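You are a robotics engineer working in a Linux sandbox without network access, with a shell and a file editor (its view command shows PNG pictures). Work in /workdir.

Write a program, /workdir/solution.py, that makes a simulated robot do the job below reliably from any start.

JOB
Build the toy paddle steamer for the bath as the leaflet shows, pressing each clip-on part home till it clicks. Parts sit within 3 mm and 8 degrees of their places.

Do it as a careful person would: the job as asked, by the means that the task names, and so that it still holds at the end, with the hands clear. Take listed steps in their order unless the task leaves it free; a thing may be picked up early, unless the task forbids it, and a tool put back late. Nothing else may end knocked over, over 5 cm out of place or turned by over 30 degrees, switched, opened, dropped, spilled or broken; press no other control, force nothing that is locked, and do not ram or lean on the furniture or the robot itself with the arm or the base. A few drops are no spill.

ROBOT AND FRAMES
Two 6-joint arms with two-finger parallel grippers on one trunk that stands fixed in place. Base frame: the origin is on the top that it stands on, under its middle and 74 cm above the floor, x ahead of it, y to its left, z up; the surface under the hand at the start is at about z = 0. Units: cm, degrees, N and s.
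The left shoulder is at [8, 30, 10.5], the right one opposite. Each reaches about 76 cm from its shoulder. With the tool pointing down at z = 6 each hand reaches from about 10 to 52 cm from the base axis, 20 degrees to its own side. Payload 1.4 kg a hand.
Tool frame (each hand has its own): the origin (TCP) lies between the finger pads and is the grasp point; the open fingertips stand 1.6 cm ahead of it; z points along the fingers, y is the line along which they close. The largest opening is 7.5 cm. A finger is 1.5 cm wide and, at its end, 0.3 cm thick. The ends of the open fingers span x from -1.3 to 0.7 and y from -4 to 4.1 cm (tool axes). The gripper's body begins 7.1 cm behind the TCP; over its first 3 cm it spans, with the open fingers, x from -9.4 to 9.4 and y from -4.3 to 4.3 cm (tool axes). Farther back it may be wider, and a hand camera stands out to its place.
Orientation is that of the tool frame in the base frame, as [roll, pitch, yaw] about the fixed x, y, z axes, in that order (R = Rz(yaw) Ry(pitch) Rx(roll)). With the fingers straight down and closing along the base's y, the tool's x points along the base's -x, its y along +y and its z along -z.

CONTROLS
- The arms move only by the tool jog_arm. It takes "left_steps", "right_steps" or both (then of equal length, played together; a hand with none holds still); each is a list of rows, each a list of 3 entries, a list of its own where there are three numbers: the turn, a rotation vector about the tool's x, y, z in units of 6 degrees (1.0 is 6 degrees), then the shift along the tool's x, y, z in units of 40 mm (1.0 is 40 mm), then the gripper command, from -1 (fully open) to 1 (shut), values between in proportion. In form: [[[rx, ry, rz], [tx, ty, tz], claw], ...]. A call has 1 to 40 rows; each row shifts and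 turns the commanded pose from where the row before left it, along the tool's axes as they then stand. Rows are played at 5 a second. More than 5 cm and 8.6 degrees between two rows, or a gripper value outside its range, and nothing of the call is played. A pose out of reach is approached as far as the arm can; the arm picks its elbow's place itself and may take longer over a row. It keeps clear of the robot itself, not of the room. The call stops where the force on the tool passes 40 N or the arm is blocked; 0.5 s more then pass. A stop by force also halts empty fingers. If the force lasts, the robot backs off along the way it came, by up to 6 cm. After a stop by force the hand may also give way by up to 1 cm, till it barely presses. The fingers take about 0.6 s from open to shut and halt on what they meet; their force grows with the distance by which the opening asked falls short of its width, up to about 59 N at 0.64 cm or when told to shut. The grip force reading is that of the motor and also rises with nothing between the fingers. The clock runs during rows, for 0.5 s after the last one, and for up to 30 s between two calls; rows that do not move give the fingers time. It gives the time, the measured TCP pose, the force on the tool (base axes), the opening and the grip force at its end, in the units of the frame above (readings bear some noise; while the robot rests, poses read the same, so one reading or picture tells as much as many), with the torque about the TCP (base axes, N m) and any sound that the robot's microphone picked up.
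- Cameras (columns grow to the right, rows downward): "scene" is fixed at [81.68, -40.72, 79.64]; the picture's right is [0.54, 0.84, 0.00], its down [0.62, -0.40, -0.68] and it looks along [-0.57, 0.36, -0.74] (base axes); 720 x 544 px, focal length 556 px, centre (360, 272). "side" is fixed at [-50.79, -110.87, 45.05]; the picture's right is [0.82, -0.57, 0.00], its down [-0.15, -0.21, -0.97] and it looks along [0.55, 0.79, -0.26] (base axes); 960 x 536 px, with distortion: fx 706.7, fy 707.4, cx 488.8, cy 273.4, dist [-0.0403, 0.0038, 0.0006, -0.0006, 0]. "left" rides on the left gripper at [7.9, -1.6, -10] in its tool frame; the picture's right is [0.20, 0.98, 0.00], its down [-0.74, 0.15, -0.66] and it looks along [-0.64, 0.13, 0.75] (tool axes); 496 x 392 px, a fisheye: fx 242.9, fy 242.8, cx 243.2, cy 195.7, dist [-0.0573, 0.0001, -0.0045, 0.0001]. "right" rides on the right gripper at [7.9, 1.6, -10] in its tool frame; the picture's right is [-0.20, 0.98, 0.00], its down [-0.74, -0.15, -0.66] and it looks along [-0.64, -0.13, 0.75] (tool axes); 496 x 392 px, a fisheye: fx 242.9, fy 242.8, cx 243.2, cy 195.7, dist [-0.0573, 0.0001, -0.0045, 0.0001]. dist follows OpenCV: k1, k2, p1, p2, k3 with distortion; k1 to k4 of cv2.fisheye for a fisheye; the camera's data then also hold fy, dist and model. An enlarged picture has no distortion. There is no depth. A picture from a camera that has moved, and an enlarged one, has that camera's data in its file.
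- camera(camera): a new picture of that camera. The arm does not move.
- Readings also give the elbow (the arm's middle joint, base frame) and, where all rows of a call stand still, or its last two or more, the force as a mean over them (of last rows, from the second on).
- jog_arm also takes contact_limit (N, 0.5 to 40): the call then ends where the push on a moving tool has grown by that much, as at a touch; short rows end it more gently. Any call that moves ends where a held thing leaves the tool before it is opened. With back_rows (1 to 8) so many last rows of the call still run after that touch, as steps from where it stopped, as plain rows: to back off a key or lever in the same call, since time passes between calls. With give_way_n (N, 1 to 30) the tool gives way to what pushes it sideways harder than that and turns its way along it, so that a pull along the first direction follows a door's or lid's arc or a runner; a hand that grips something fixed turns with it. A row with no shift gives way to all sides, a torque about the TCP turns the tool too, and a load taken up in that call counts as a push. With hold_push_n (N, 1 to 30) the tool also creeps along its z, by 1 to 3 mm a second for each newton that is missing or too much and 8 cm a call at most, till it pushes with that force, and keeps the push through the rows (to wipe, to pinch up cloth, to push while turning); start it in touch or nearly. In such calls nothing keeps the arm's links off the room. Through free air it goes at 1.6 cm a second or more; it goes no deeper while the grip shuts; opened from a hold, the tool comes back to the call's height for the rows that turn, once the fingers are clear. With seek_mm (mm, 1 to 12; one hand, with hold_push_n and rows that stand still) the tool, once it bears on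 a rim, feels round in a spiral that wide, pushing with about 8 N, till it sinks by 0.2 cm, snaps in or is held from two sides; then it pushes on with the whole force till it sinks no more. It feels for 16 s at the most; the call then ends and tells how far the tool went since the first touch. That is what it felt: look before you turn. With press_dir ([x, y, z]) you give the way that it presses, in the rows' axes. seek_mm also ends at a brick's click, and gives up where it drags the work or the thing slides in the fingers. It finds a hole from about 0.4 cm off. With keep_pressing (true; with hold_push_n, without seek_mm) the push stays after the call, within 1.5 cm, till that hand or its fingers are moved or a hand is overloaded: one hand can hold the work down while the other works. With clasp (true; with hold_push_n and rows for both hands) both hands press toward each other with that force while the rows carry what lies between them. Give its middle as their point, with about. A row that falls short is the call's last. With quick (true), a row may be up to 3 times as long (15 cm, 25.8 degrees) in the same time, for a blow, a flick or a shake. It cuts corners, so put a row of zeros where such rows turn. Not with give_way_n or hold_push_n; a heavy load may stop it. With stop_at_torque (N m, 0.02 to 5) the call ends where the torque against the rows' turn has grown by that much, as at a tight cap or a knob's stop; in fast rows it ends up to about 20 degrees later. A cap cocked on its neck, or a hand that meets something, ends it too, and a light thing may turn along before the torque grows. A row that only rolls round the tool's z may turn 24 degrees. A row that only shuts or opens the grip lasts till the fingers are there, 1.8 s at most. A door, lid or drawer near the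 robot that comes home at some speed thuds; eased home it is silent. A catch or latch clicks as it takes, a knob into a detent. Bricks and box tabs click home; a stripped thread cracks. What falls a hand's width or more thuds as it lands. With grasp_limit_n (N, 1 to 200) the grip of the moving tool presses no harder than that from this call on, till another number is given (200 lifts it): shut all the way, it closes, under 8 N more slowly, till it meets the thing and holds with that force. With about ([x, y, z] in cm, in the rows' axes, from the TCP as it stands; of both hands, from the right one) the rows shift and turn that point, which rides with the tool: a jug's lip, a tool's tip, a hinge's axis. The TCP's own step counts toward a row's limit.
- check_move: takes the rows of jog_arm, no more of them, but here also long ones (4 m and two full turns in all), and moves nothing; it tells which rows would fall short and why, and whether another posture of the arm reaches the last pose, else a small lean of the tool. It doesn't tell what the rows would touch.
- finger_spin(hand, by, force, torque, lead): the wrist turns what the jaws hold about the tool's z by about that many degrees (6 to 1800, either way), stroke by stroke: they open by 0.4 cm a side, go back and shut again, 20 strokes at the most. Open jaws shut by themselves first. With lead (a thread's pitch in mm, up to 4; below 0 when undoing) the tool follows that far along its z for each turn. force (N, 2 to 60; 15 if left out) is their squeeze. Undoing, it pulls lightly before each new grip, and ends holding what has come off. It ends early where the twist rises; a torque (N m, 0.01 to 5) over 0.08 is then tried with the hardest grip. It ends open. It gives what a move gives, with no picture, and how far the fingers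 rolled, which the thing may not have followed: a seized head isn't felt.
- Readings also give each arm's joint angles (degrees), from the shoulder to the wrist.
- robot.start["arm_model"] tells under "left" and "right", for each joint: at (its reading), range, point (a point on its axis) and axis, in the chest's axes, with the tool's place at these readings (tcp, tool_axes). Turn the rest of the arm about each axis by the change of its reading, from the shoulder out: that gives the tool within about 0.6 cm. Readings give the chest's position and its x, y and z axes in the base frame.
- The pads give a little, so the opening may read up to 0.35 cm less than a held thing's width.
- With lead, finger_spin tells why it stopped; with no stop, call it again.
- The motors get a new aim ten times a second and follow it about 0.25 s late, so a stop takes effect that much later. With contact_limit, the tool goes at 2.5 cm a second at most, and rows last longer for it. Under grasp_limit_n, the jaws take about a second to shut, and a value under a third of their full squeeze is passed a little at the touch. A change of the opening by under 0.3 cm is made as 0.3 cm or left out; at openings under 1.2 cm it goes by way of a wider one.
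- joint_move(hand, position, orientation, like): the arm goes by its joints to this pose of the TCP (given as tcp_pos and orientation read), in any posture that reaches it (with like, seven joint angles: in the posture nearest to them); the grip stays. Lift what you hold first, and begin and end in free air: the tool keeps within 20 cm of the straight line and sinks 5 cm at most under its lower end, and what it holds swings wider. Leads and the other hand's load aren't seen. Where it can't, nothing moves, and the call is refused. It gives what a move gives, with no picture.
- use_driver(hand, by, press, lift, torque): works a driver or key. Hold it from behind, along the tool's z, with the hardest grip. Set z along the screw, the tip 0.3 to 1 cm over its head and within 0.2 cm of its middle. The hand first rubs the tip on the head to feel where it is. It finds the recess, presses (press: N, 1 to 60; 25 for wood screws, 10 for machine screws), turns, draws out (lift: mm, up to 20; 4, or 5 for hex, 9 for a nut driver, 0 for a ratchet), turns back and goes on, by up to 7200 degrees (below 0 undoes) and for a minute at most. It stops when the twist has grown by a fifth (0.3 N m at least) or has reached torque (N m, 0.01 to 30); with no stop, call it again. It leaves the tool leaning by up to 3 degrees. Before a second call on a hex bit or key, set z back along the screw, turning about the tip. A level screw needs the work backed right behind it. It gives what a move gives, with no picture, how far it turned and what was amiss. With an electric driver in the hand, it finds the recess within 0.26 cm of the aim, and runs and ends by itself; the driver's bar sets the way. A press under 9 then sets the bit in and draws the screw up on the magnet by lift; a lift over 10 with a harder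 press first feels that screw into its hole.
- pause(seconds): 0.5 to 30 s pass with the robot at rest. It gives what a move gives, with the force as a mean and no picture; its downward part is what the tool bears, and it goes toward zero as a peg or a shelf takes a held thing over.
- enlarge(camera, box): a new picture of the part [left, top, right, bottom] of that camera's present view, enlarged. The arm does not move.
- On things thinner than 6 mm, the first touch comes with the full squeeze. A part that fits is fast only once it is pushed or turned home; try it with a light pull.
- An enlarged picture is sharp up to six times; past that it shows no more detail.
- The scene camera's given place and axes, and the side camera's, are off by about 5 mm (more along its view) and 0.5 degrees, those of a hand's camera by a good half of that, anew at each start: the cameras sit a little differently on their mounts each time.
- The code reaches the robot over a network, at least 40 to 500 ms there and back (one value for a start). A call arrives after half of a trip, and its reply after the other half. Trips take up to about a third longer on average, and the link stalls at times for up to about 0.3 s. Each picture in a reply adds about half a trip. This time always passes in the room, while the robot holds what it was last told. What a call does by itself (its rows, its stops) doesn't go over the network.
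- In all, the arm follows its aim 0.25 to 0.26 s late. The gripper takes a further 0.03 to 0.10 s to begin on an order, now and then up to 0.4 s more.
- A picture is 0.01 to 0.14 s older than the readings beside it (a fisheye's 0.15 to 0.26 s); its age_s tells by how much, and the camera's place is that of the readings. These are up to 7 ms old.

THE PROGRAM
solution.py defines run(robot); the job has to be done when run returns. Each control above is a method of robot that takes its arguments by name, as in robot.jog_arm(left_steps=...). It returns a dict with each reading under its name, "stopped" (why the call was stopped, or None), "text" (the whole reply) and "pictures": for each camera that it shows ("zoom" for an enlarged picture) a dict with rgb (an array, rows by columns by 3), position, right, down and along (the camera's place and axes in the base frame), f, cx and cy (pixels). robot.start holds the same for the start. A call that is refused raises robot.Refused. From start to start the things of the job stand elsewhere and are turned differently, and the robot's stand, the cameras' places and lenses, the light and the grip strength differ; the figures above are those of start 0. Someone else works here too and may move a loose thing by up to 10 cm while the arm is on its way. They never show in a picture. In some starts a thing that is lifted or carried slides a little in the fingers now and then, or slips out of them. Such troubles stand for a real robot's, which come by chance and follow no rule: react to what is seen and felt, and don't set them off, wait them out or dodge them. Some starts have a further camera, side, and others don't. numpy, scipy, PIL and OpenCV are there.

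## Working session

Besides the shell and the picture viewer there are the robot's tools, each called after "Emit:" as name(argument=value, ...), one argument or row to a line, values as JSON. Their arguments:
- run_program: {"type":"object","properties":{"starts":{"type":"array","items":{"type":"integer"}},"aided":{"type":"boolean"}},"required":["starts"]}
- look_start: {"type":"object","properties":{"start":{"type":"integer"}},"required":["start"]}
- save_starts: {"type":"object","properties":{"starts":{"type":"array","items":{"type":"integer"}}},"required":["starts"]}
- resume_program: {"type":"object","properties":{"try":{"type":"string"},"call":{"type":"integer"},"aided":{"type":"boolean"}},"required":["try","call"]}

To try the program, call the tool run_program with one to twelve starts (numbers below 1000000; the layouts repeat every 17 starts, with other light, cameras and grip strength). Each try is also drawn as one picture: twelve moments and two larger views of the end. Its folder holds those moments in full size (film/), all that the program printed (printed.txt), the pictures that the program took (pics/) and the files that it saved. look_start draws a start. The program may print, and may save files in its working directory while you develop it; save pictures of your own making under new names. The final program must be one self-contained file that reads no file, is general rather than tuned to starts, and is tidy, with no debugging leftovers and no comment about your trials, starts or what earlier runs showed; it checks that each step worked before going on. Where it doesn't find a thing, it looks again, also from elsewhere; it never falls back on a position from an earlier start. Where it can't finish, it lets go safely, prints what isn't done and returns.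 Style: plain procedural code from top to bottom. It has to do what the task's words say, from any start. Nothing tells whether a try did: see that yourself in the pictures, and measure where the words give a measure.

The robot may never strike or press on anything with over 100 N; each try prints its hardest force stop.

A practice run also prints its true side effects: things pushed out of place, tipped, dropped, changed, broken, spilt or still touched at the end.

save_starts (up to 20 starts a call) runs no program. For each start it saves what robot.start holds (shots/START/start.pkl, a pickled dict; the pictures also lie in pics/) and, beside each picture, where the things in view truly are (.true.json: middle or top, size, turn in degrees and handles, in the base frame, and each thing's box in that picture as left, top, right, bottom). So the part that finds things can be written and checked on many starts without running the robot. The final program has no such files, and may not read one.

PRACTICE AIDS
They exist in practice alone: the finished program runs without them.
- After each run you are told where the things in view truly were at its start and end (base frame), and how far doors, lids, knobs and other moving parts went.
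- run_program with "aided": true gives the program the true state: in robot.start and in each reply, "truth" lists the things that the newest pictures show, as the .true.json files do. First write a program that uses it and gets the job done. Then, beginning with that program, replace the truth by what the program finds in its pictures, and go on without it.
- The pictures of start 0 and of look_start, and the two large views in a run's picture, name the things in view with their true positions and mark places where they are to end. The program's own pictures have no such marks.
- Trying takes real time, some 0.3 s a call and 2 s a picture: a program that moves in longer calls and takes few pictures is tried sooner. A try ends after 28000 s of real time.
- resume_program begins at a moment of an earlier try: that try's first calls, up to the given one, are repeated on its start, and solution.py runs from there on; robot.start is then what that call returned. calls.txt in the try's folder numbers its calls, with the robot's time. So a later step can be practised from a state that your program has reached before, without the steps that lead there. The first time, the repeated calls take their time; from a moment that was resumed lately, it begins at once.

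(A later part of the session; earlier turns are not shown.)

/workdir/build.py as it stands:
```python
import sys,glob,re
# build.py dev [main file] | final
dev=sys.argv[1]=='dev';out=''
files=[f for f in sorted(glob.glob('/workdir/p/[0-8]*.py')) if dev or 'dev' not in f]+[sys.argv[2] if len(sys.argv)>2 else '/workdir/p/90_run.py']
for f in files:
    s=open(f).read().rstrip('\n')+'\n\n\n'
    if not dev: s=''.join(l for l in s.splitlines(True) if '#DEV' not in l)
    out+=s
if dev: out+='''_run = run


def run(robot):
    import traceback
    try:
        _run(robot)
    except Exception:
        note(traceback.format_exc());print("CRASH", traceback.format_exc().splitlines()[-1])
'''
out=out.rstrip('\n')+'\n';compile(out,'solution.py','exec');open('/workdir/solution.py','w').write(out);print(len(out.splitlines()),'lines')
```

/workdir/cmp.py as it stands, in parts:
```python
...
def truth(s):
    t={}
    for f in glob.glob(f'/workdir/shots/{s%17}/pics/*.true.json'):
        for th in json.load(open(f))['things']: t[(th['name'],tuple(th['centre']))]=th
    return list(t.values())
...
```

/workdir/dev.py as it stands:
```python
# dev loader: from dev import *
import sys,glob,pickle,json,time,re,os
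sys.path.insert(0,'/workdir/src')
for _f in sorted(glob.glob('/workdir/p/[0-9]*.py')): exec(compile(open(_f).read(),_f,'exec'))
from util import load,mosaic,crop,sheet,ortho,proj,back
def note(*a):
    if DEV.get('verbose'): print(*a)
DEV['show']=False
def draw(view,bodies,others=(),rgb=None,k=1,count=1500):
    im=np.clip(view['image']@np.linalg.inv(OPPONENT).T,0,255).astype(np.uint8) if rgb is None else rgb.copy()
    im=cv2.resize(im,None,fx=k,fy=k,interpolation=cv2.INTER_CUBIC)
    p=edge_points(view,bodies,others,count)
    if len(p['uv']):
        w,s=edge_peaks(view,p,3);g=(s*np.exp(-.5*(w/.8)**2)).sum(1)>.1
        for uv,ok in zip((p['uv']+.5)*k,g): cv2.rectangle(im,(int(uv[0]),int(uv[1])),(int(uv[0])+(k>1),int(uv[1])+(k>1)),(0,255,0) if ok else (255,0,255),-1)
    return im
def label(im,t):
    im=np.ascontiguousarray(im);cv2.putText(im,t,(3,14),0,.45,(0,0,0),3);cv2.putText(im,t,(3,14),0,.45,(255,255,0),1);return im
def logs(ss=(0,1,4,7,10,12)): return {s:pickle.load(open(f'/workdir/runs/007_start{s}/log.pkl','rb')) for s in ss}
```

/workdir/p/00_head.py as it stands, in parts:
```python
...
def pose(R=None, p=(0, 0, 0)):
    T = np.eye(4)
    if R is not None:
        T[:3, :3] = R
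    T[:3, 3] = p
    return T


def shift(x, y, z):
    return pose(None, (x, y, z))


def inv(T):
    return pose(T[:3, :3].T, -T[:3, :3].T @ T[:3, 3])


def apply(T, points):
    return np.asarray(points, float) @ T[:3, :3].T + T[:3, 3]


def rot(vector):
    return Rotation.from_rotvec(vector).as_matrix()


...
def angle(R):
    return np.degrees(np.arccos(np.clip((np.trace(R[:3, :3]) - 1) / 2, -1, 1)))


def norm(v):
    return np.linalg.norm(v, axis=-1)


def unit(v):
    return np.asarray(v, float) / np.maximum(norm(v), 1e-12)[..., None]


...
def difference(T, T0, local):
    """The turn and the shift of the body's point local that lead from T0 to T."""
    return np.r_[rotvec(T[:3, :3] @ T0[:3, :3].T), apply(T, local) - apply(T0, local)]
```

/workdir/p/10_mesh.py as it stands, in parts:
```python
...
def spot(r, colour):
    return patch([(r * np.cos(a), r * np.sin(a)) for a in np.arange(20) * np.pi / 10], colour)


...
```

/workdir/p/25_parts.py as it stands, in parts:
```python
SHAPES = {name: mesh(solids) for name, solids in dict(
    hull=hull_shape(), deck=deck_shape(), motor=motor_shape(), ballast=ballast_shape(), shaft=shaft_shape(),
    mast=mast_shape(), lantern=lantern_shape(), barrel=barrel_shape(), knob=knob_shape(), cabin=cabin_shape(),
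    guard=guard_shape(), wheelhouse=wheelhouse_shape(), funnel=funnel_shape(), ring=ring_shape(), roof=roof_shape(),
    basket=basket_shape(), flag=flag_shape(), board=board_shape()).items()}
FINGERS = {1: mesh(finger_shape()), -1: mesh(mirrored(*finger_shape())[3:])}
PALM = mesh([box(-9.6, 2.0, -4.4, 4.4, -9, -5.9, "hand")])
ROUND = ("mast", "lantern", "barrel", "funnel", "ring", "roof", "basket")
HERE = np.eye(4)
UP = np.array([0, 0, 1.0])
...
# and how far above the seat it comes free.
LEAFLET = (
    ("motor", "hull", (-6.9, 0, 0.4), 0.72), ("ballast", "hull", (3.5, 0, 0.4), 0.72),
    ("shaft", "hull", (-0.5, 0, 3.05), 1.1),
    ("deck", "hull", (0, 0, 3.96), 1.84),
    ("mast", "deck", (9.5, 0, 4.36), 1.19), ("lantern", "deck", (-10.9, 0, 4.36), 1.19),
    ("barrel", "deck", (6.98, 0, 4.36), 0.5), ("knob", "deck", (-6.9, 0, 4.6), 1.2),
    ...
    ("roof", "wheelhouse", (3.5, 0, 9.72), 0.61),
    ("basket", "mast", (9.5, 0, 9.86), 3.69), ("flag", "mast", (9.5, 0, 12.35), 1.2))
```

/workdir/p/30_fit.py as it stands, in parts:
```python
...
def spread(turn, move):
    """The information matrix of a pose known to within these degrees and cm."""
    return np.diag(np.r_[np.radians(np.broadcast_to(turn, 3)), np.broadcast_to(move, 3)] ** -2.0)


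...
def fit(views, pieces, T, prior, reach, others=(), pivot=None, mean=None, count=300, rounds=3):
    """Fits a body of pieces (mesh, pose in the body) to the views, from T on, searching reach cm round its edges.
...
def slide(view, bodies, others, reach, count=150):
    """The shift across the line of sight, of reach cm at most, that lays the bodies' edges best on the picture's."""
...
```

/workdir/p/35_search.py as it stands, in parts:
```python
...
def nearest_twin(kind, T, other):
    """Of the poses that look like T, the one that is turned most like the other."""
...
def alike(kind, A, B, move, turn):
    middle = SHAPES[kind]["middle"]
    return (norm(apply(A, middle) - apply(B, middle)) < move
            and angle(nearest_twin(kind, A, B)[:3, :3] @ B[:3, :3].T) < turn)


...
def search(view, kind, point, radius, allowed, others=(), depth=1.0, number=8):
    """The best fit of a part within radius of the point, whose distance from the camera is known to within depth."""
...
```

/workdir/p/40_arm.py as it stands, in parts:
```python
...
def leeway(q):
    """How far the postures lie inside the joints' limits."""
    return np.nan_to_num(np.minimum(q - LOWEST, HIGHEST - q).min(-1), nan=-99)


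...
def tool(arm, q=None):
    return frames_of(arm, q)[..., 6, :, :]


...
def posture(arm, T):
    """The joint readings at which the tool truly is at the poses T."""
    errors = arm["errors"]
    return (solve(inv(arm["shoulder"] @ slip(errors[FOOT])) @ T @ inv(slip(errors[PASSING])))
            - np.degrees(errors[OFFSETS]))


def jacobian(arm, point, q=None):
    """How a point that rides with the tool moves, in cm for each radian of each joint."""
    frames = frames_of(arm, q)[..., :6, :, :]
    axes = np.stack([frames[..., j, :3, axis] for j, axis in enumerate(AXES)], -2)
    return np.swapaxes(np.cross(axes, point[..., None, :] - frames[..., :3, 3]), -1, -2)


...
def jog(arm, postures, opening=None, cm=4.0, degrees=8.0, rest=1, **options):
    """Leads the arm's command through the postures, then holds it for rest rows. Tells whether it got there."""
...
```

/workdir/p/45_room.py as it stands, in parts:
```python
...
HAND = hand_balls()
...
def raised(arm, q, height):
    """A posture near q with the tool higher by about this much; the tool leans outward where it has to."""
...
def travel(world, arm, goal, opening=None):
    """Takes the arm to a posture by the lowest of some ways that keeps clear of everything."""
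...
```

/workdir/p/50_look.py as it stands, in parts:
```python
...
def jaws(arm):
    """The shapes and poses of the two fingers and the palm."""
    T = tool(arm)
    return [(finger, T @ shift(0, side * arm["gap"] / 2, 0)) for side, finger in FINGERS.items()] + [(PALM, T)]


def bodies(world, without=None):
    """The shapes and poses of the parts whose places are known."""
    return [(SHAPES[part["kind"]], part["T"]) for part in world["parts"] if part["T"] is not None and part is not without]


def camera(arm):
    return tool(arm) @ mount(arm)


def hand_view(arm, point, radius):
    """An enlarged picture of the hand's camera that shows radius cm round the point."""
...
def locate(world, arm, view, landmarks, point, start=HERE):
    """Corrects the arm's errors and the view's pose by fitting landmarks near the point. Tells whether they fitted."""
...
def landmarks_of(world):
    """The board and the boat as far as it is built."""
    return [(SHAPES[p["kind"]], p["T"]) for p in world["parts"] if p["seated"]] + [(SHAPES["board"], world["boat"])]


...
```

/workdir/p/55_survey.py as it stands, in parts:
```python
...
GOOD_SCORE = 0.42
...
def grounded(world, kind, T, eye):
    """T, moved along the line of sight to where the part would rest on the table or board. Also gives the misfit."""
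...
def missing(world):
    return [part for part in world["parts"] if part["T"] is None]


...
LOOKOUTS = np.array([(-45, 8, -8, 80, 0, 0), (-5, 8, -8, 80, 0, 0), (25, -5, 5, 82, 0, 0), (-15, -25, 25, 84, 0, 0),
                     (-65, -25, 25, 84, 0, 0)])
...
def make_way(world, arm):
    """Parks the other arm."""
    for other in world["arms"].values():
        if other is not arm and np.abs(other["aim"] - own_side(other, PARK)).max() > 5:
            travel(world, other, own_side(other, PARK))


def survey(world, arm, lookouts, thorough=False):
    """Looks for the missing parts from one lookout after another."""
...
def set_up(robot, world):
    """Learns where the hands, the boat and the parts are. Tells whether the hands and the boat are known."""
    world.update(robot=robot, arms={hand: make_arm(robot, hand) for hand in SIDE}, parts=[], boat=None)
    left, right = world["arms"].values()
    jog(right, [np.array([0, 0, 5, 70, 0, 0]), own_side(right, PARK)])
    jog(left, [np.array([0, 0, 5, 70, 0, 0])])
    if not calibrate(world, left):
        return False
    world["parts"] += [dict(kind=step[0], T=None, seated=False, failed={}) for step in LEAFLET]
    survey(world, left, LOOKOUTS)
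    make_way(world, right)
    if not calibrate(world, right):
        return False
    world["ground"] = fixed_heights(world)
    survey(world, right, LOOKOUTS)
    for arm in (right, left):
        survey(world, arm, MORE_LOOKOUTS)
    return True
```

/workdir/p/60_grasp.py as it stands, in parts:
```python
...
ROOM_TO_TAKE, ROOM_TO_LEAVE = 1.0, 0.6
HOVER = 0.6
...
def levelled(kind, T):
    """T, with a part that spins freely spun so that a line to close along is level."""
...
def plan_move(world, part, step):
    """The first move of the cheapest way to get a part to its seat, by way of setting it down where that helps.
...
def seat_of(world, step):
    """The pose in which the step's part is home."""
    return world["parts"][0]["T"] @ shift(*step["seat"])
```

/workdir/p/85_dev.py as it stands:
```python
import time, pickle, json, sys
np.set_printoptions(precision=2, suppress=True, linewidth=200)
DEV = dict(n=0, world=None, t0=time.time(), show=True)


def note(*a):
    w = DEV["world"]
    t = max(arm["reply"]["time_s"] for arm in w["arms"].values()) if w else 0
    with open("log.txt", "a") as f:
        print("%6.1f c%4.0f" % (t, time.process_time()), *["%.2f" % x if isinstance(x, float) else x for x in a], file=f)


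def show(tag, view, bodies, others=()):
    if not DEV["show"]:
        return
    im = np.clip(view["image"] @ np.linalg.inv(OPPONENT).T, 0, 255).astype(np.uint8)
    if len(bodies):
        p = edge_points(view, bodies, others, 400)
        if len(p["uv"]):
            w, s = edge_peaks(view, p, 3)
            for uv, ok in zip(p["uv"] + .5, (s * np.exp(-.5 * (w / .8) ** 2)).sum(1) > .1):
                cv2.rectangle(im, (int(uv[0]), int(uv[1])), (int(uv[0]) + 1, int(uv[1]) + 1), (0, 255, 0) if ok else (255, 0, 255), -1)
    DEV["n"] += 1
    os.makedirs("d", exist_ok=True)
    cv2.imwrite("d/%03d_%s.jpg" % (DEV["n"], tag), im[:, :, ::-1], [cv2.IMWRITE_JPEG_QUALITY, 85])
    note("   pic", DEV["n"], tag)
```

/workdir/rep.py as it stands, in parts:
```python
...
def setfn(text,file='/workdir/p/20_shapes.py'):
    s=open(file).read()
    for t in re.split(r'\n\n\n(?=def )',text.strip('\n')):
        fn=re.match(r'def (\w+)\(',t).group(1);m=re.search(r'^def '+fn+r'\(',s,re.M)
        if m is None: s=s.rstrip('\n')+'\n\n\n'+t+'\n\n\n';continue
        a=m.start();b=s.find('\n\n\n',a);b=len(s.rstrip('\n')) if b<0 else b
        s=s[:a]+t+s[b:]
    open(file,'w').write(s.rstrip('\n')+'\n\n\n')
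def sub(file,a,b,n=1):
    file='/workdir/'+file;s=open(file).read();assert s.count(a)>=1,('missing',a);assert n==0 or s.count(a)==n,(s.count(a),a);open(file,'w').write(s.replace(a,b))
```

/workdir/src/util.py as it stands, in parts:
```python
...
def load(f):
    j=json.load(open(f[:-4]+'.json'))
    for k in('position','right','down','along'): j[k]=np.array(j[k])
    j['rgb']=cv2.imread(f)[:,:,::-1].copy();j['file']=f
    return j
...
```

```bash
cd /workdir && cat x/e1.py; tail -n 5 runs/012_start1/calls.txt | cut -c1-300; ls runs/012_start1
```

```text
PARK = np.array([85, -25, 30, 65, 0, 0])


def run(robot):
    world = DEV["world"] = dict(robot=robot, arms={h: make_arm(robot, h) for h in SIDE}, parts=[])
    for h, arm in world["arms"].items():
        jog(arm, [np.r_[0, 0, 5, 70, 0, 0], PARK * [SIDE[h], 1, 1, 1, 1, 1]])
    find_boat(world)
    B = world["boat"]
    world["parts"].append(dict(kind="hull", T=B))
    world["ground"] = fixed_heights(B)
    board = (SHAPES["board"], B)
    LOG = []
    for h, arm in world["arms"].items():
        P = apply(B, [0, 0, 2])
        for k, (d, st, a, r) in enumerate(((32, 20, 0, 0), (28, 18, 20, 60), (28, 20, -20, -60), (27, 28, 0, 0), (26, 20, -20, 20))):
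            q = gaze(arm, P, d, st, a, r)
            note("gaze", q, leeway(q))
            if leeway(q) < 0: continue
            travel(world, arm, q)
            if k == 0: find_mount(arm)
            if locate(world, arm, hand_view(arm, P, 17), [bodies(world)[0], board], P): arm["located"] = True
        note("errors", np.degrees(arm["errors"][:9]), arm["errors"][9:12], np.degrees(arm["errors"][18:21]), arm["errors"][21:])
        # free spot on the board
        things = np.array([t["centre"][:2] for t in robot.start["truth"]])
        spots = apply(B, [(x * -SIDE[h], y, 0) for x in range(16, 34) for y in range(-19, 0)])
        f = room(world)
        ok = clearance(f, spots[:, None] + [0, 0, 0.2], 0) > 0.15
        ok &= f["layers"][cells(CORNER, CELLS, spots)][:, 7] < 1
        spots = spots[ok];P = spots[np.argmax(norm(spots[:, None, :2] - things).min(1))]
        az = np.degrees(np.arctan2(*(P - arm["shoulder"][:3, 3])[1::-1]))
        for tilt in (8, 35):
            R = rz(az) @ ry(90 - tilt) @ ry(90)
            travel(world, arm, posture(arm, pose(R, P + [0, 0, 8])), 0)
            locate(world, arm, hand_view(arm, P, 20), [board, bodies(world)[0]], P)
            def rec(tag):
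                T = tool(arm);tips = apply(T, [(0.61, 0, 1.33), (-0.7, 0, 1.33)])
                LOG.append((h, tilt, tag, arm["aim"], arm["q"], T, tool(arm, arm["aim"]), arm["reply"]["%s_mean force" % h] if "%s_mean force" % h in arm["reply"] else arm["force"], arm["reply"][h + "_wrist_torque"]))
                note(tag, "tip %.2f" % (tips[:, 2].min() - 0.9), "lag", arm["aim"] - arm["q"], (tool(arm, arm["aim"]) - T)[:3, 3], np.array(LOG[-1][-2]), arm["reply"]["stopped"])
            jog(arm, [posture(arm, pose(R, P + [0, 0, 4]))])
            for mode in (0, 1):
                for d in ((.3, 0, 0), (0, .15, 0), (-.1, -.1, -.2)):
                    goal = tool(arm)[:3, 3] + d;es = []
                    for k in range(4):
                        e = goal - tool(arm)[:3, 3]
                        if mode: q = arm["aim"] + np.r_[np.degrees(np.linalg.solve(jacobian(arm, goal)[:, :3], e)), 0, 0, 0]
                        else: q = posture(arm, shift(*e) @ tool(arm, arm["aim"]))
                        jog(arm, [q], rest=0);es.append(goal - tool(arm)[:3, 3])
                    note("settle", mode, d, np.array(es).ravel() * 10)
            for z in list(np.arange(2.6, 0.5, -0.2)) + [0.2, -0.2, -0.6, -1.0, -1.5]:
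                jog(arm, [posture(arm, pose(R, P + [0, 0, z]))], rest=2);rec("z%.1f" % z)
                if norm(arm["force"]) > 28: break
            jog(arm, [posture(arm, pose(R, P + [0, 0, 6]))])
        travel(world, arm, PARK * [SIDE[h], 1, 1, 1, 1, 1], WIDEST)
    pickle.dump(LOG, open("log.pkl", "wb"))
85 107.9 s enlarge
86 108.4 s enlarge
87 113.7 s jog_arm
88 113.9 s enlarge
89 114.5 s enlarge
calls.txt
d
film
film.png
log.txt
pics
printed.txt
solution.py
world.pkl
```

```bash
cd /workdir && python - <<'EOF'
import pickle,numpy as np
np.set_printoptions(precision=2,suppress=True,linewidth=200)
L=pickle.load(open('runs/011_start4/log.pkl','rb'))
for j,s,a,q,f in L[:60]: print(j,'%5.1f'%s,'lag',a-q,f)
EOF
grep settle runs/010_start1/log.txt | cut -c1-170 | head -24
```

```text
0   1.0 lag [ 0.03 -0.26  0.1  -0.58  0.66  0.55] [-0.2 -1.  -1.5]
0   0.1 lag [ 0.03 -0.23  0.01 -0.5   0.69  0.45] [ 0.4 -0.4 -0.2]
0   0.1 lag [ 0.06 -0.23  0.02 -0.53  0.58  0.35] [ 0.3 -1.8 -0.4]
0   0.1 lag [ 0.11 -0.33  0.21 -0.66  0.43  0.38] [ 0.2  0.  -0.1]
0   0.1 lag [ 0.09 -0.3   0.16 -0.64  0.43  0.36] [ 0.  -0.5 -1.3]
0  -0.1 lag [ 0.09 -0.27  0.16 -0.59  0.48  0.37] [ 1.9 -0.8  0.2]
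0  -0.1 lag [ 0.05 -0.27  0.16 -0.6   0.46  0.43] [ 2.7 -1.1 -0.9]
0  -0.1 lag [ 0.07 -0.21  0.1  -0.6   0.46  0.45] [ 0.8 -0.7 -0.2]
0  -0.1 lag [ 0.04 -0.15  0.02 -0.52  0.38  0.42] [-0.4  1.2 -0.8]
0  -0.1 lag [-0.03 -0.19  0.07 -0.54  0.37  0.45] [-1.1  0.4 -1.4]
0  -0.1 lag [ 0.14 -0.22  0.16 -0.61  0.27  0.3 ] [ 3.6 -0.4  0.2]
0  -0.1 lag [ 0.12 -0.19  0.03 -0.47  0.16  0.37] [ 4.  -0.8  1.4]
0  -0.1 lag [ 0.1  -0.22  0.07 -0.48  0.17  0.35] [ 1.3 -0.1  0. ]
0   0.3 lag [ 0.02 -0.25  0.08 -0.47  0.16  0.37] [ 5.1 -2.   1.4]
0   0.3 lag [ 0.08 -0.12 -0.05 -0.37  0.22  0.34] [ 4.9 -1.5  0.6]
0   0.3 lag [ 0.15 -0.21  0.12 -0.4   0.15  0.3 ] [-2.5 -0.7 -2. ]
0  -0.6 lag [ 0.03 -0.33  0.28 -0.46  0.12  0.38] [-1.9  1.5 -2. ]
0  -0.6 lag [ 0.   -0.17  0.05 -0.37  0.13  0.36] [3.7 0.1 2. ]
0   0.1 lag [ 0.11 -0.15 -0.   -0.34  0.13  0.36] [ 3.5 -0.4  1.4]
0  -0.6 lag [-0.02 -0.2   0.16 -0.45  0.14  0.33] [-2.3  0.6 -1.4]
1   1.0 lag [-0.06  0.5  -0.22 -0.36  0.14  0.34] [-0.1 -0.2  2. ]
1   0.1 lag [-0.08  0.5  -0.37 -0.09  0.18  0.23] [-1.5  0.1  0.9]
1   0.1 lag [-0.07  0.25 -0.23 -0.02  0.21  0.23] [-5.3  1.1 -1.3]
1   0.1 lag [-0.07  0.24 -0.17  0.1   0.13  0.22] [-5.7  1.7 -1. ]
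1   0.1 lag [-0.01  0.32 -0.15  0.08  0.11  0.28] [-1.8  0.4  0.2]
1  -0.1 lag [-0.01  0.22 -0.15  0.08  0.11  0.28] [-2.4 -0.4 -0.1]
1  -0.1 lag [-0.07  0.11  0.06 -0.03  0.17  0.23] [-5.7  1.6 -0.7]
1  -0.1 lag [-0.08 -0.01  0.1  -0.04  0.18  0.23] [-5.2  1.4 -1.4]
1  -0.1 lag [-0.13 -0.02 -0.03 -0.01  0.16  0.27] [ 3.3 -0.3  1.3]
1  -0.1 lag [-0.08 -0.16  0.05 -0.06  0.15  0.33] [-1.5  0.6  0.1]
1  -0.1 lag [-0.1  -0.2  -0.01  0.03  0.2   0.32] [-1.1  0.9 -0.9]
1  -0.1 lag [ 0.04 -0.23 -0.09  0.01  0.08  0.24] [ 6.7 -1.5  0.3]
1  -0.1 lag [ 0.05 -0.31 -0.12  0.02  0.08  0.25] [ 6. -1.  1.]
1   0.3 lag [-0.02 -0.09 -0.2  -0.09  0.15  0.27] [ 5.5 -1.4  0.9]
1   0.3 lag [ 0.08  0.25 -0.42 -0.01  0.08  0.35] [ 2.7 -0.5  0.8]
1   0.3 lag [-0.17  0.29 -0.15 -0.05  0.2   0.21] [-2.2 -0.1  1.1]
1  -0.6 lag [-0.05 -0.23 -0.08 -0.07  0.16  0.24] [ 0.5 -0.2 -1. ]
1  -0.6 lag [-0.13 -0.31 -0.13  0.03  0.13  0.3 ] [ 0.  -0.5 -2.2]
1   0.1 lag [-0.07 -0.27  0.   -0.03  0.14  0.26] [ 0.5 -0.6 -2.5]
1  -0.6 lag [-0.05 -0.48  0.1  -0.07  0.18  0.23] [ 0.6 -0.4 -1.7]
2   1.0 lag [-0.08 -0.19 -0.11  0.05  0.18  0.22] [ 5.3 -1.6 -0.2]
2   0.1 lag [ 0.05 -0.08 -0.36  0.05  0.13  0.33] [ 3.5 -0.7 -0.3]
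2   0.1 lag [ 0.06 -0.12 -0.14  0.01  0.04  0.34] [ 3.3 -0.6  0.6]
2   0.1 lag [ 0.06 -0.12 -0.04  0.01  0.04  0.34] [ 4.1 -1.   0.7]
2   0.1 lag [ 0.03 -0.03 -0.24 -0.03  0.13  0.29] [-2.   0.3 -0.9]
2  -0.1 lag [ 0.05 -0.04 -0.1   0.02  0.07  0.23] [-3.1  1.2 -2. ]
2  -0.1 lag [ 0.04 -0.1  -0.06  0.01  0.12  0.23] [-3.5  0.3 -0.9]
2  -0.1 lag [ 0.07  0.   -0.21  0.09  0.08  0.27] [ 2.6 -0.2  1.3]
2  -0.1 lag [ 0.08 -0.   -0.3   0.09  0.07  0.28] [0.7 0.6 0.5]
2  -0.1 lag [ 0.09 -0.07 -0.22 -0.03  0.07  0.29] [-2.1  0.3 -2.2]
2  -0.1 lag [ 0.05 -0.13  0.15  0.03  0.13  0.19] [-4.5  1.5 -1. ]
2  -0.1 lag [-0.02 -0.06 -0.05  0.03  0.09  0.31] [-1.3  0.7 -1.2]
2  -0.1 lag [-0.03 -0.06 -0.11  0.01  0.12  0.21] [-2.   0.2 -2.2]
2   0.3 lag [-0.11 -0.03 -0.13 -0.05  0.15  0.2 ] [ 3.9 -2.1  1.1]
2   0.3 lag [-0.13  0.03 -0.02  0.07  0.15  0.18] [ 3.  -0.5  0.7]
2   0.3 lag [-0.01  0.01 -0.04  0.07  0.18  0.18] [-0.2  0.4 -0.6]
2  -0.6 lag [-0.02 -0.06 -0.26  0.    0.07  0.27] [-1.  -0.3 -1.7]
2  -0.6 lag [-0.08 -0.12  0.12 -0.01  0.15  0.21] [-4.5  1.1 -1. ]
2   0.1 lag [-0.11 -0.16  0.3  -0.06  0.13  0.27] [ 0.1 -1.4  0.8]
2  -0.6 lag [ 0.08 -0.06 -0.19  0.02  0.09  0.18] [-3.3  0.8 -1.2]
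  37.2 c   2 settle 0 (0.3, 0, 0) [ 0.3  -0.12  0.98  0.1  -0.02  0.88 -1.49  1.21 -0.35 -0.99 -0.02 -0.16]
  41.0 c   2 settle 0 (0, 0.15, 0) [ 0.09 -0.03  0.09 -0.01 -0.24  0.1  -0.21 -0.24 -0.01 -0.11 -0.03  0.09]
  44.9 c   2 settle 0 (-0.1, -0.1, -0.2) [ 0.8  -0.71 -0.86  0.6  -0.41 -0.47  0.3  -0.01  0.03  0.2   0.29  0.54]
  48.6 c   2 settle 1 (0.3, 0, 0) [-0.19  0.7   0.06 -0.59  0.5  -0.05 -0.8  -0.21 -0.15  1.3  -0.32  0.89]
  52.4 c   2 settle 1 (0, 0.15, 0) [-0.3   0.99 -0.51 -0.01 -0.34  0.49  0.09 -0.65  0.59  0.29 -0.14  0.4 ]
  56.3 c   2 settle 1 (-0.1, -0.1, -0.2) [-0.8  -0.7  -1.59 -0.5  -0.3  -0.78 -0.3  -0.32  0.04  0.7   0.19  0.36]
  81.5 c   3 settle 0 (0.3, 0, 0) [ 0.11  0.3   1.41 -1.06  0.81 -0.12 -2.05 -0.   -0.85 -0.74 -0.1  -1.15]
  85.2 c   3 settle 0 (0, 0.15, 0) [ 0.3  -0.24  0.09  0.6  -0.23  0.4   0.49 -0.23  1.01 -0.49  0.07 -0.01]
  89.0 c   3 settle 0 (-0.1, -0.1, -0.2) [-0.2  -0.18 -1.37  1.18 -0.38  0.46  0.88 -0.59  0.96 -0.21  0.13  0.16]
  92.8 c   3 settle 1 (0.3, 0, 0) [ 0.81  0.31  0.72 -0.78  0.21 -0.2  -0.87  0.21 -0.4  -0.66  0.62 -0.81]
  96.7 c   3 settle 1 (0, 0.15, 0) [ 0.79  0.27  0.9   0.51 -0.23 -0.12  0.51 -0.03  0.09  0.4  -0.84  0.69]
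 100.4 c   3 settle 1 (-0.1, -0.1, -0.2) [-1.6  -0.08 -0.66 -0.9   0.23 -0.65 -0.01  0.23  0.26  0.2   0.03 -0.04]
 155.1 c   4 settle 0 (0.3, 0, 0) [ 0.99  0.35  1.71 -1.62  1.17 -0.04 -1.62  1.17 -0.35 -0.84 -0.16 -0.2 ]
 158.8 c   4 settle 0 (0, 0.15, 0) [ 0.49  0.48 -0.32 -0.02 -0.35 -0.14 -0.02 -0.45 -0.04  0.99 -0.24  0.57]
 162.5 c   4 settle 0 (-0.1, -0.1, -0.2) [ 0.73 -0.68 -1.06  0.83 -0.49  0.03  0.33 -0.72  0.96 -0.46  0.2   0.57]
 166.3 c   4 settle 1 (0.3, 0, 0) [ 1.09  0.39 -0.19 -1.14  0.33 -0.17 -0.03  0.33  0.54 -0.12  0.55  0.32]
 170.1 c   4 settle 1 (0, 0.15, 0) [-0.62  0.57 -0.53 -0.13 -0.35 -0.56  1.29 -0.24  0.17  0.88 -0.55  0.27]
 173.9 c   4 settle 1 (-0.1, -0.1, -0.2) [-1.08 -0.32 -0.3  -1.08 -0.32 -0.31  0.05  0.94 -0.2   0.26  1.25  0.  ]
 203.4 c   4 settle 0 (0.3, 0, 0) [ 0.97 -0.58  0.72  0.28  0.34  0.44  0.18  0.34  0.34 -0.33  0.02 -0.18]
 207.2 c   4 settle 0 (0, 0.15, 0) [-0.71  0.66 -0.42 -1.11  0.14 -1.16 -0.69  0.15 -1.49  1.32 -0.46  0.33]
 210.9 c   4 settle 0 (-0.1, -0.1, -0.2) [-0.89 -1.   -2.01 -0.8  -1.1  -2.   -0.79 -1.1  -1.9  -0.79 -1.1  -1.9 ]
 214.7 c   4 settle 1 (0.3, 0, 0) [ 1.67 -0.33  1.5   0.36  0.08  1.14 -0.22  0.39 -0.2  -0.32  0.39 -0.3 ]
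 218.6 c   4 settle 1 (0, 0.15, 0) [-0.7   0.25 -0.66  0.32  0.59 -0.56  0.21 -0.46 -0.07  0.4  -0.35  1.51]
 222.4 c   4 settle 1 (-0.1, -0.1, -0.2) [-0.59 -0.48 -1.46 -0.08  0.44 -0.73  1.01 -0.17  0.7   0.9  -0.38  1.13]
```

```bash
cd /workdir
python - <<'EOF'
from rep import *
sub('p/25_parts.py','''LEAFLET = (
''','''LEAFLET = [dict(zip(("kind", "onto", "seat", "entry"), step)) for step in (
''')
sub('p/25_parts.py','''(9.5, 0, 12.35), 1.2))''','''(9.5, 0, 12.35), 1.2))]''')
sub('p/55_survey.py','dict(kind=step[0], T=None','dict(kind=step["kind"], T=None')
sub('p/55_survey.py','''if part["T"] is None]''','''if part["T"] is None and "grip" not in part]''')
EOF
cat > p/65_hold.py <<'EOF'
# ---------------------------------------------------------------- taking a part and setting it down

STIFFNESS = np.array([35000, 35000, 38000, 1000, 1000, 1000])


def steer(arm, goal, local, tolerance, tries=6, opening=None):
    """Brings the tool to a pose nearby, most exactly at its point local. Tells whether it came within the tolerance."""
    for k in range(tries + 1):
        d = difference(goal, tool(arm), local)
        turned = np.degrees(norm(d[:3])) > 1.5
        if norm(d[3:] * (1, 1, 0.5)) < tolerance and not turned:
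            break
        if k == tries:
            return False
        if turned or norm(d[3:]) > 0.5:
            q = posture(arm, goal) + (arm["aim"] - arm["q"]) * (0.5 if k else 0.3)
        else:
            q = posture(arm, shift(*(0.75 * d[3:])) @ tool(arm, arm["aim"]))
        if leeway(q) < -0.5 or not jog(arm, [q], opening, cm=1.2, degrees=4, rest=0):
            return False
    note("   steer", k, d[3:])  #DEV
    return True


def rise_by(arm, height):
    """Lifts the tool straight up."""
    steps = int(np.ceil(height / 1.5))
    return jog(arm, [raised(arm, arm["aim"], height * (k + 1) / steps) for k in range(steps)], cm=1.5, rest=0)


def middle_of(kind, T):
    return apply(T, SHAPES[kind]["middle"])


def refit(view, kind, T, prior, reach, others):
    """Fits a part that is expected at T; looks further afield if it is not there. Gives the fit, or nothing."""
    shape, point = SHAPES[kind], middle_of(kind, T)
    start = shift(*slide(view, [(shape, T)], others, reach)) @ T
    results = [fit([view], [(shape, HERE)], S, prior, r, others, mean=T) for S, r in ((T, 0.5 * reach), (start, 0.2))]
    result = max(results, key=lambda r: r["support"])
    if result["support"] < 0.6:
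        found = search(view, kind, point, 2 * reach, lambda R: np.ones(len(R), bool), others, 0.7)
        if found["score"] > GOOD_SCORE and found["support"] > result["support"] + 0.05:
            result = found
    if result["points"] > 30:
        result = fit([view], [(shape, HERE)], result["T"], prior * 0.5, 0.06, others, count=500, rounds=2)
        result["T"] = nearest_twin(kind, result["T"], T)
    note("refit", kind, "support %.2f n %d" % (result["support"], result["points"]),  #DEV
         np.degrees(difference(result["T"], T, shape["middle"])[:3]), difference(result["T"], T, shape["middle"])[3:])  #DEV
    show("refit_" + kind, view, [(shape, result["T"])], others)  #DEV
    return result if result["support"] > 0.5 and result["points"] > 30 else None


def look_at(world, arm, part, reach):
    """Renews the pose of a loose part from where the hand is. Tells whether it was seen."""
    kind = part["kind"]
    view = hand_view(arm, middle_of(kind, part["T"]), SHAPES[kind]["radius"] + 2 * reach + 0.5)
    result = refit(view, kind, part["T"], spread(5, (reach, reach, 0.3)), reach, jaws(arm) + bodies(world, part))
    if result:
        part["T"] = grounded(world, kind, result["T"], view["T"][:3, 3])[0]
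    return bool(result)


def look_in_hand(world, arm, view=None):
    """Renews the pose of the held part in the hand. Tells whether it was seen there."""
    part, T = arm["held"], tool(arm)
    kind, axes = part["kind"], np.kron(np.eye(2), T[:3, :3])
    if arm["gap"] < 0.15:
        return False
    view = hand_view(arm, middle_of(kind, T @ part["grip"]), SHAPES[kind]["radius"] + 1.2)
    result = refit(view, kind, T @ part["grip"], axes @ spread((2, 6, 2), (0.25, 0.1, 0.25)) @ axes.T, 0.4,
                   jaws(arm)[:3] + bodies(world))
    if result:
        part["grip"] = inv(T) @ result["T"]
    return bool(result)


def take(world, part, move):
    """Picks a part up as planned. Tells whether it is in the hand; if not, its pose is renewed or forgotten."""
    arm, kind, width = move["arm"], part["kind"], move["width"]
    planned, twin = part["T"], inv(levelled(kind, part["T"])) @ move["start"]
    goal = move["start"] @ move["grasp"]
    over = apply(planned, SHAPES[kind]["V"])[:, 2].max() - apply(goal, HAND[:8, :3])[:, 2].min()
    over = np.clip(over, 0.8, 4)
    make_way(world, arm)
    travel(world, arm, raised(arm, posture(arm, goal), over + 2.0), width + 2.5)
    point = middle_of(kind, planned)
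    locate(world, arm, hand_view(arm, point, 40), landmarks_of(world), point)
    for height, reach in ((over + 0.4, 0.8), (0, 0.3)):
        if not look_at(world, arm, part, reach):
            part["T"] = None
            return False
        if not alike(kind, part["T"], planned, 0.7, 8):
            return False
        goal = nearest_twin(kind, part["T"], move["start"]) @ move["grasp"]
        if height:
            jog(arm, [raised(arm, posture(arm, goal), height)], width + ROOM_TO_TAKE, cm=2)
    steer(arm, tool(arm, raised(arm, posture(arm, goal), over + 0.3)), np.zeros(3), 0.12, 2)
    jog(arm, [raised(arm, posture(arm, goal), h) for h in np.arange(over, 0, -1.0)] + [posture(arm, goal)], cm=0.7, rest=0)
    steer(arm, goal, np.zeros(3), 0.1, 2)
    note("at grasp", difference(tool(arm), goal, np.zeros(3))[3:], arm["force"])  #DEV
    before = inv(tool(arm)) @ goal @ inv(move["grasp"])
    jog(arm, [], width - 0.25, rest=2)
    jog(arm, [], 0, rest=2)
    note("closed", "gap %.2f width %.2f" % (arm["gap"], width), arm["reply"][arm["hand"] + "_gripper_force"], arm["force"])  #DEV
    bite = apply(before @ move["grasp"], np.zeros(3))
    part["grip"] = shift(0, -bite[1], 0) @ before
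    part["T"], arm["held"] = None, part
    rise_by(arm, 2.5)
    if abs(arm["gap"] - width) < 0.6 and look_in_hand(world, arm):
        note("grip off plan", np.degrees(difference(part["grip"], inv(move["grasp"]), SHAPES[kind]["middle"])[:3]), difference(part["grip"], inv(move["grasp"]), SHAPES[kind]["middle"])[3:])  #DEV
        return True
    jog(arm, [posture(arm, shift(0, 0, 0.2) @ goal)], cm=0.7)
    let_go(world, arm)
    return False


def let_go(world, arm):
    """Opens the fingers without a jerk and lifts them off the part."""
    part = arm["held"]
    jog(arm, [arm["q"]], rest=0)
    part["T"], arm["held"] = tool(arm) @ part.pop("grip"), None
    jog(arm, [], arm["gap"] + 0.2 + ROOM_TO_LEAVE, rest=3)
    top = apply(part["T"], SHAPES[part["kind"]]["V"])[:, 2].max()
    rise_by(arm, np.clip(top - apply(tool(arm), HAND[:8, :3])[:, 2].min(), 0.5, 4) + 1.2)


def holding(arm, end):
    """The tool's pose at which the held part is at the pose end."""
    return end @ inv(arm["held"]["grip"])


def suited(arm, end, planned):
    """The pose end, spun if the held part spins freely so that the tool is turned most like the planned pose."""
    kind = arm["held"]["kind"]
    if kind in ROUND or kind == "shaft":
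        axis = 1 if kind == "shaft" else 2
        spins = [end @ pose(rot(np.radians(a) * np.eye(3)[axis])) for a in range(-60, 61)]
        return min(spins, key=lambda T: angle(holding(arm, T)[:3, :3] @ planned[:3, :3].T))
    return end


def descend(arm, end, lowest, most, step=0.2):
    """Lowers the held part along the upright through the pose end till it bears most newtons or gets lowest cm above.

    Gives its height above that pose.
    """
    local = arm["held"]["grip"][:3, 3]
    jog(arm, [], rest=2)
    rest, lag, bearing, aside = arm["force"][2], arm["aim"] - arm["q"], 0, np.zeros(3)
    for _ in range(60):
        off = apply(tool(arm), local) - end[:3, 3]
        note("   down", off, "bearing %.1f" % bearing, arm["force"], arm["reply"].get("sound", ""), "gap %.2f" % arm["gap"])  #DEV
        if bearing > most or off[2] < lowest:
            break
        if bearing < 4:
            aside = np.clip(aside - 0.5 * off * (1, 1, 0), -0.3, 0.3)
        push = np.degrees(jacobian(arm, apply(tool(arm), local)).T @ -UP / STIFFNESS) * max(bearing - 3, 0)
        q = posture(arm, shift(*aside) @ shift(0, 0, off[2] - step - min(max(bearing, 0), 3) / 40) @ holding(arm, end)) + lag + push
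        if leeway(q) < -0.9 or not jog(arm, [q], rest=0):
            note("   stopped", arm["reply"]["text"][:300], leeway(q))  #DEV
            break
        if "click" in arm["reply"]["text"]: note("   TEXT", arm["reply"]["text"][-300:], list(arm["reply"]))  #DEV
        bearing = arm["force"][2] - rest
    return (apply(tool(arm), local) - end[:3, 3])[2]


def set_down(world, move):
    """Sets the held part down on a free spot."""
    arm = move["arm"]
    end = suited(arm, move["end"], move["end"] @ move["grasp"])
    travel(world, arm, raised(arm, posture(arm, holding(arm, end)), 2.0))
    locate(world, arm, hand_view(arm, end[:3, 3], 40), landmarks_of(world), end[:3, 3])
    look_in_hand(world, arm)
    end = suited(arm, move["end"], move["end"] @ move["grasp"])
    steer(arm, shift(0, 0, 0.6) @ holding(arm, end), arm["held"]["grip"][:3, 3], 0.3, 3)
    descend(arm, end, -0.6, 4, 0.15)
    let_go(world, arm)


def boat_marks(world):
    return [(SHAPES[p["kind"]], p["T"]) for p in world["parts"] if p["seated"]]


def fit_on(world, move, step):
    """Puts the held part on its seat."""
    arm = move["arm"]
    part, planned = arm["held"], move["end"] @ move["grasp"]
    end = suited(arm, move["end"], planned)
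    travel(world, arm, raised(arm, posture(arm, holding(arm, end)), step["entry"] + 2.0))
    point = end[:3, 3] + step["entry"] * UP
    for height, radius in ((HOVER + 0.2, 14), (0.4, max(7, SHAPES[part["kind"]]["radius"] + 2)), (0.3, max(7, SHAPES[part["kind"]]["radius"] + 2))):
        locate(world, arm, hand_view(arm, point, radius), boat_marks(world), point)
        look_in_hand(world, arm)
        end = suited(arm, move["end"], planned)
        steer(arm, shift(0, 0, step["entry"] + height) @ holding(arm, end), part["grip"][:3, 3], 0.06 if height < 0.35 else 0.12)
    note("tool", tool(arm)[:3, 2], "q", arm["q"])  #DEV
    height = descend(arm, end, -0.6, 26)
    locate(world, arm, hand_view(arm, point, radius), boat_marks(world), point)  #DEV
    look_in_hand(world, arm)  #DEV
    d = difference(tool(arm) @ part["grip"], end, np.zeros(3))  #DEV
    note("SEATED?", part["kind"], "h %.2f" % height, np.degrees(d[:3]), d[3:], "sight", unit(end[:3, 3] - camera(arm)[:3, 3]))  #DEV
    let_go(world, arm)
    locate(world, arm, hand_view(arm, point, radius), boat_marks(world), point)  #DEV
    view = hand_view(arm, middle_of(part["kind"], end), SHAPES[part["kind"]]["radius"] + 1.5)  #DEV
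    refit(view, part["kind"], end, spread(4, 0.3), 0.4, jaws(arm) + bodies(world, part))  #DEV
    part["T"], part["seated"] = end, True
    return height < 0.25
EOF
cat > p/90_run.py <<'EOF'
# ---------------------------------------------------------------- the job

def do_step(world, step):
    for _ in range(6):
        parts = [p for p in world["parts"] if p["kind"] == step["kind"] and not p["seated"]]
        if all(p["T"] is None for p in parts):
            for arm in world["arms"].values():
                survey(world, arm, LOOKOUTS, True)
        moves = [(plan_move(world, p, step), p) for p in parts if p["T"] is not None]
        moves = [m for m in moves if m[0]]
        if not moves:
            return False
        move, part = min(moves, key=lambda m: m[0]["price"])
        if take(world, part, move):
            if move["seat"]:
                return fit_on(world, move, step)
            set_down(world, move)
    return False


def run(robot):
    world = {}
    DEV["world"] = world; world["arms"] = {"left": dict(reply=robot.start)}  #DEV
    if not set_up(robot, world):
        return
    for step in LEAFLET[:5]:
        note("STEP", step)  #DEV
        ok = do_step(world, step)
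        note("RESULT", step["kind"], ok)  #DEV
        save(world)  #DEV
EOF
cat >> p/85_dev.py <<'EOF'
def save(world, name="world.pkl"):
    robot = world["robot"]
    for a in list(world["arms"].values()) + [world]: a["robot"] = None
    pickle.dump(world, open(name, "wb"))
    for a in list(world["arms"].values()) + [world]: a["robot"] = robot
EOF
python - <<'EOF'
from rep import *
setfn('''def jaws(arm):
    """The shapes and poses of the two fingers, the palm and what the hand holds."""
    T = tool(arm)
    held = [(SHAPES[arm["held"]["kind"]], T @ arm["held"]["grip"])] if arm["held"] else []
    return [(finger, T @ shift(0, side * arm["gap"] / 2, 0)) for side, finger in FINGERS.items()] + [(PALM, T)] + held
''','p/50_look.py')
EOF
cat > t12.py <<'EOF'
from dev import *
DEV['verbose']=True
for d in ('012_start1','012_start4'):
    w=pickle.load(open('runs/%s/world.pkl'%d,'rb'))
    for st in LEAFLET:
        p=next(p for p in w['parts'] if p['kind']==st['kind'] and not p['seated'])
        t=time.time();m=plan_move(w,p,st)
        if m: print('   %.1fs'%(time.time()-t),m['arm']['hand'],'take z',(m['start']@m['grasp'])[:3,2],'end z',(m['end']@m['grasp'])[:3,2],'w',m['width'])
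        else: print(st['kind'],'NO PLAN %.1fs'%(time.time()-t))
        p['T']=seat_of(w,st);p['seated']=True
EOF
python t12.py
```

```text
plan motor take 0.79 (best 0.77) onward 1.64 (seat best 0.94) h 0 g 1624 state 1 2 [42.06 -0.43  1.3 ] 0.9999999999999998
   0.5s left take z [ 0.11 -0.05 -0.99] end z [ 0.34 -0.01 -0.94] w 3.2
plan ballast take 1.09 (best 0.81) onward 4.24 (seat best 1.41) h 0 g 21 state 46 56 [17.1  8.1  0. ] 1.0
   1.3s left take z [ 0.69  0.04 -0.72] end z [-0.25 -0.43 -0.87] w 2.58
plan shaft take 0.71 (best 0.63) onward 1.61 (seat best 0.73) h 0 g 105 state 1 2 [41.96 -6.83  3.95] 0.9999999999999998
   0.2s left take z [ 0.44 -0.23 -0.87] end z [ 0.5  -0.01 -0.87] w 1.7
plan deck take 0.93 (best 0.92) onward 1.13 (seat best 1.13) h 1 g 366 state 1 2 [41.95 -7.33  4.86] 0.9999999999999998
   0.1s right take z [ 0.01  0.34 -0.94] end z [ 0.01  0.34 -0.94] w 3.93
plan mast take 1.77 (best 1.29) onward 3.43 (seat best 0.77) h 0 g 420 state 4 9 [14.1  0.1  0. ] 1.0
   1.1s left take z [ 0.31  0.31 -0.9 ] end z [-0.61 -0.61 -0.5 ] w 0.69
plan lantern take 1.20 (best 1.15) onward 5.85 (seat best 0.92) h 0 g 318 state 57 119 [39.08 39.41  0.89] 2.220446049250313e-16
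   2.3s left take z [ 0.05 -0.04 -1.  ] end z [-0.  0. -1.] w 1.37
plan barrel take 0.72 (best 0.65) onward 2.94 (seat best 1.28) h 0 g 350 state 1 2 [ 41.85 -14.31   5.26] 0.9999999999999998
   1.0s left take z [ 0.44 -0.49 -0.75] end z [-0.01 -0.64 -0.77] w 1.7
knob NO PLAN 1.5s
plan cabin take 0.67 (best 0.65) onward 0.83 (seat best 0.80) h 1 g 1379 state 1 2 [41.95 -7.73  5.26] 0.9999999999999998
   0.1s right take z [ 0.01  0.17 -0.98] end z [ 0.    0.17 -0.98] w 4.9
plan guard take 1.47 (best 1.33) onward 4.02 (seat best 1.28) h 1 g 842 state 1 56 [47.46 -6.92  5.26] 0.9999999999999998
   0.9s right take z [ 0.35 -0.37 -0.86] end z [ 0.87 -0.01 -0.5 ] w 0.88
plan guard take 1.73 (best 1.36) onward 3.64 (seat best 0.81) h 1 g 844 state 1 56 [36.46 -6.75  5.26] 0.9999999999999998
   0.9s right take z [ 0.49 -0.02 -0.87] end z [ 0.87 -0.01 -0.5 ] w 0.88
wheelhouse NO PLAN 1.4s
plan funnel take 2.45 (best 2.03) onward 3.77 (seat best 0.88) h 1 g 76 state 1 11 [41.95 -7.43  8.24] 0.9999999999999998
   1.0s right take z [-0.14  0.26 -0.95] end z [ 0.95 -0.27 -0.17] w 2.05
plan funnel take 1.18 (best 1.07) onward 3.79 (seat best 1.00) h 1 g 413 state 4 11 [27.1 -3.9  0.9] 1.0
   1.0s right take z [ 0.61 -0.16 -0.78] end z [ 0.74 -0.2  -0.64] w 2.09
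plan ring take 1.82 (best 1.66) onward 1.88 (seat best 1.43) h 1 g 242 state 1 2 [47.46 -6.92  7.34] 0.9999999999999998
   0.4s right take z [ 0.36  0.06 -0.93] end z [ 0.34 -0.01 -0.94] w 2.59
plan ring take 0.64 (best 0.64) onward 1.35 (seat best 1.00) h 0 g 238 state 1 2 [36.46 -6.75  7.34] 0.9999999999999998
   0.5s left take z [ 0.12  0.22 -0.97] end z [ 0.08 -0.33 -0.94] w 2.59
plan roof take 1.67 (best 1.59) onward 1.72 (seat best 1.09) h 1 g 116 state 1 2 [ 41.9  -10.83  10.62] 0.9999999999999998
   0.2s right take z [-0.    0.32 -0.95] end z [ 0.09  0.33 -0.94] w 3.58
plan basket take 2.93 (best 0.90) onward 1.70 (seat best 0.89) h 1 g 100 state 1 11 [ 41.81 -16.83  10.76] 0.9999999999999998
   0.5s right take z [ 0.24  0.61 -0.75] end z [ 0.45 -0.46 -0.77] w 2.28
plan flag take 2.04 (best 0.77) onward 1.25 (seat best 1.04) h 1 g 1365 state 1 2 [ 41.81 -16.83  13.25] 0.9999999999999998
   0.2s right take z [ 0.26  0.45 -0.86] end z [ 0.26  0.43 -0.87] w 1.39
plan motor take 0.72 (best 0.60) onward 0.98 (seat best 0.95) h 0 g 1120 state 1 2 [42.67 -0.24  1.3 ] 0.9999999999999999
   0.2s left take z [ 0.09 -0.34 -0.94] end z [ 0.01 -0.34 -0.94] w 2.8
plan ballast take 1.74 (best 0.75) onward 4.64 (seat best 1.47) h 1 g 29 state 27 56 [ 27.1 -41.9   0.9] 1.0
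   1.3s right take z [ 0.75  0.22 -0.62] end z [ 0.56  0.32 -0.77] w 2.58
plan shaft take 0.63 (best 0.63) onward 1.49 (seat best 0.73) h 0 g 238 state 1 2 [42.84 -6.63  3.95] 0.9999999999999999
   0.2s left take z [ 0.35  0.01 -0.94] end z [ 0.34  0.01 -0.94] w 1.7
plan deck take 0.91 (best 0.91) onward 1.08 (seat best 1.08) h 1 g 373 state 1 2 [42.86 -7.13  4.86] 0.9999999999999999
   0.1s right take z [ 0.    0.16 -0.99] end z [-0.    0.17 -0.98] w 3.93
plan mast take 1.36 (best 1.27) onward 3.47 (seat best 0.72) h 0 g 94 state 7 9 [15.1 -8.9  0. ] 1.0
   1.1s left take z [ 0.17  0.4  -0.9 ] end z [-0.2  -0.74 -0.64] w 1.19
plan lantern take 1.31 (best 1.22) onward 3.10 (seat best 0.92) h 0 g 156 state 1 2 [42.56  3.76  5.26] 0.9999999999999999
   0.3s left take z [ 0.71 -0.03 -0.7 ] end z [-0.15 -0.63 -0.77] w 1.7
plan barrel take 1.01 (best 1.01) onward 3.00 (seat best 1.23) h 0 g 350 state 1 2 [ 43.05 -14.11   5.26] 0.9999999999999999
   0.8s left take z [ 0.45 -0.47 -0.76] end z [ 0.02 -0.64 -0.77] w 1.7
knob NO PLAN 1.8s
plan cabin take 0.66 (best 0.66) onward 0.78 (seat best 0.76) h 1 g 875 state 1 2 [42.87 -7.53  5.26] 0.9999999999999999
   0.1s right take z [-0.02 -0.17 -0.99] end z [-0.    0.17 -0.98] w 4.9
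plan guard take 1.81 (best 1.23) onward 4.36 (seat best 1.21) h 1 g 592 state 1 44 [48.34 -6.48  5.26] 0.9999999999999999
   0.7s right take z [-0.3  -0.41 -0.86] end z [ 0.87  0.02 -0.5 ] w 0.88
plan guard take 1.70 (best 1.25) onward 3.54 (seat best 0.79) h 1 g 592 state 1 50 [37.34 -6.78  5.26] 0.9999999999999999
   0.8s right take z [ 0.01 -0.5  -0.86] end z [ 0.87  0.02 -0.5 ] w 0.88
plan wheelhouse take 0.97 (best 0.97) onward 0.81 (seat best 0.76) h 1 g 112 state 1 2 [ 42.95 -10.63   8.24] 0.9999999999999999
   0.1s right take z [ 0.33 -0.09 -0.94] end z [-0.01  0.34 -0.94] w 3.38
plan funnel take 3.66 (best 3.66) onward 5.85 (seat best 0.84) h 1 g 305 state 46 119 [30.09 -5.05  1.95] 2.220446049250313e-16
   2.5s right take z [ 0.44  0.37 -0.82] end z [-0.3   0.17 -0.94] w 2.09
plan funnel take 1.14 (best 0.93) onward 3.10 (seat best 0.93) h 1 g 154 state 1 2 [42.78 -4.23  8.24] 0.9999999999999999
   0.4s right take z [ 0.63 -0.4  -0.66] end z [ 0.47 -0.44 -0.77] w 2.05
plan ring take 1.67 (best 1.62) onward 1.90 (seat best 1.39) h 1 g 242 state 1 2 [48.34 -6.48  7.34] 0.9999999999999999
   0.4s right take z [ 0.07  0.3  -0.95] end z [ 0.34  0.01 -0.94] w 2.59
plan ring take 1.81 (best 1.70) onward 1.58 (seat best 0.96) h 1 g 242 state 1 2 [37.34 -6.78  7.34] 0.9999999999999999
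   0.4s right take z [-0.1   0.31 -0.95] end z [ 0.3  -0.16 -0.94] w 2.59
plan roof take 1.40 (best 1.27) onward 1.33 (seat best 1.06) h 1 g 121 state 1 2 [ 42.95 -10.63  10.62] 0.9999999999999999
   0.2s right take z [ 0.08 -0.19 -0.98] end z [ 0.04  0.17 -0.98] w 3.58
plan basket take 0.88 (best 0.88) onward 3.88 (seat best 0.86) h 0 g 126 state 5 11 [27.1  4.1  0.9] 1.0
   0.6s left take z [ 0.01  0.   -1.  ] end z [-0. -0. -1.] w 2.28
flag NO PLAN 1.9s
```

```bash
cd /workdir && python build.py dev && ls p
```

```text
1857 lines
00_head.py
10_mesh.py
20_shapes.py
25_parts.py
30_fit.py
35_search.py
40_arm.py
45_room.py
50_look.py
55_survey.py
60_grasp.py
65_hold.py
85_dev.py
90_run.py
```

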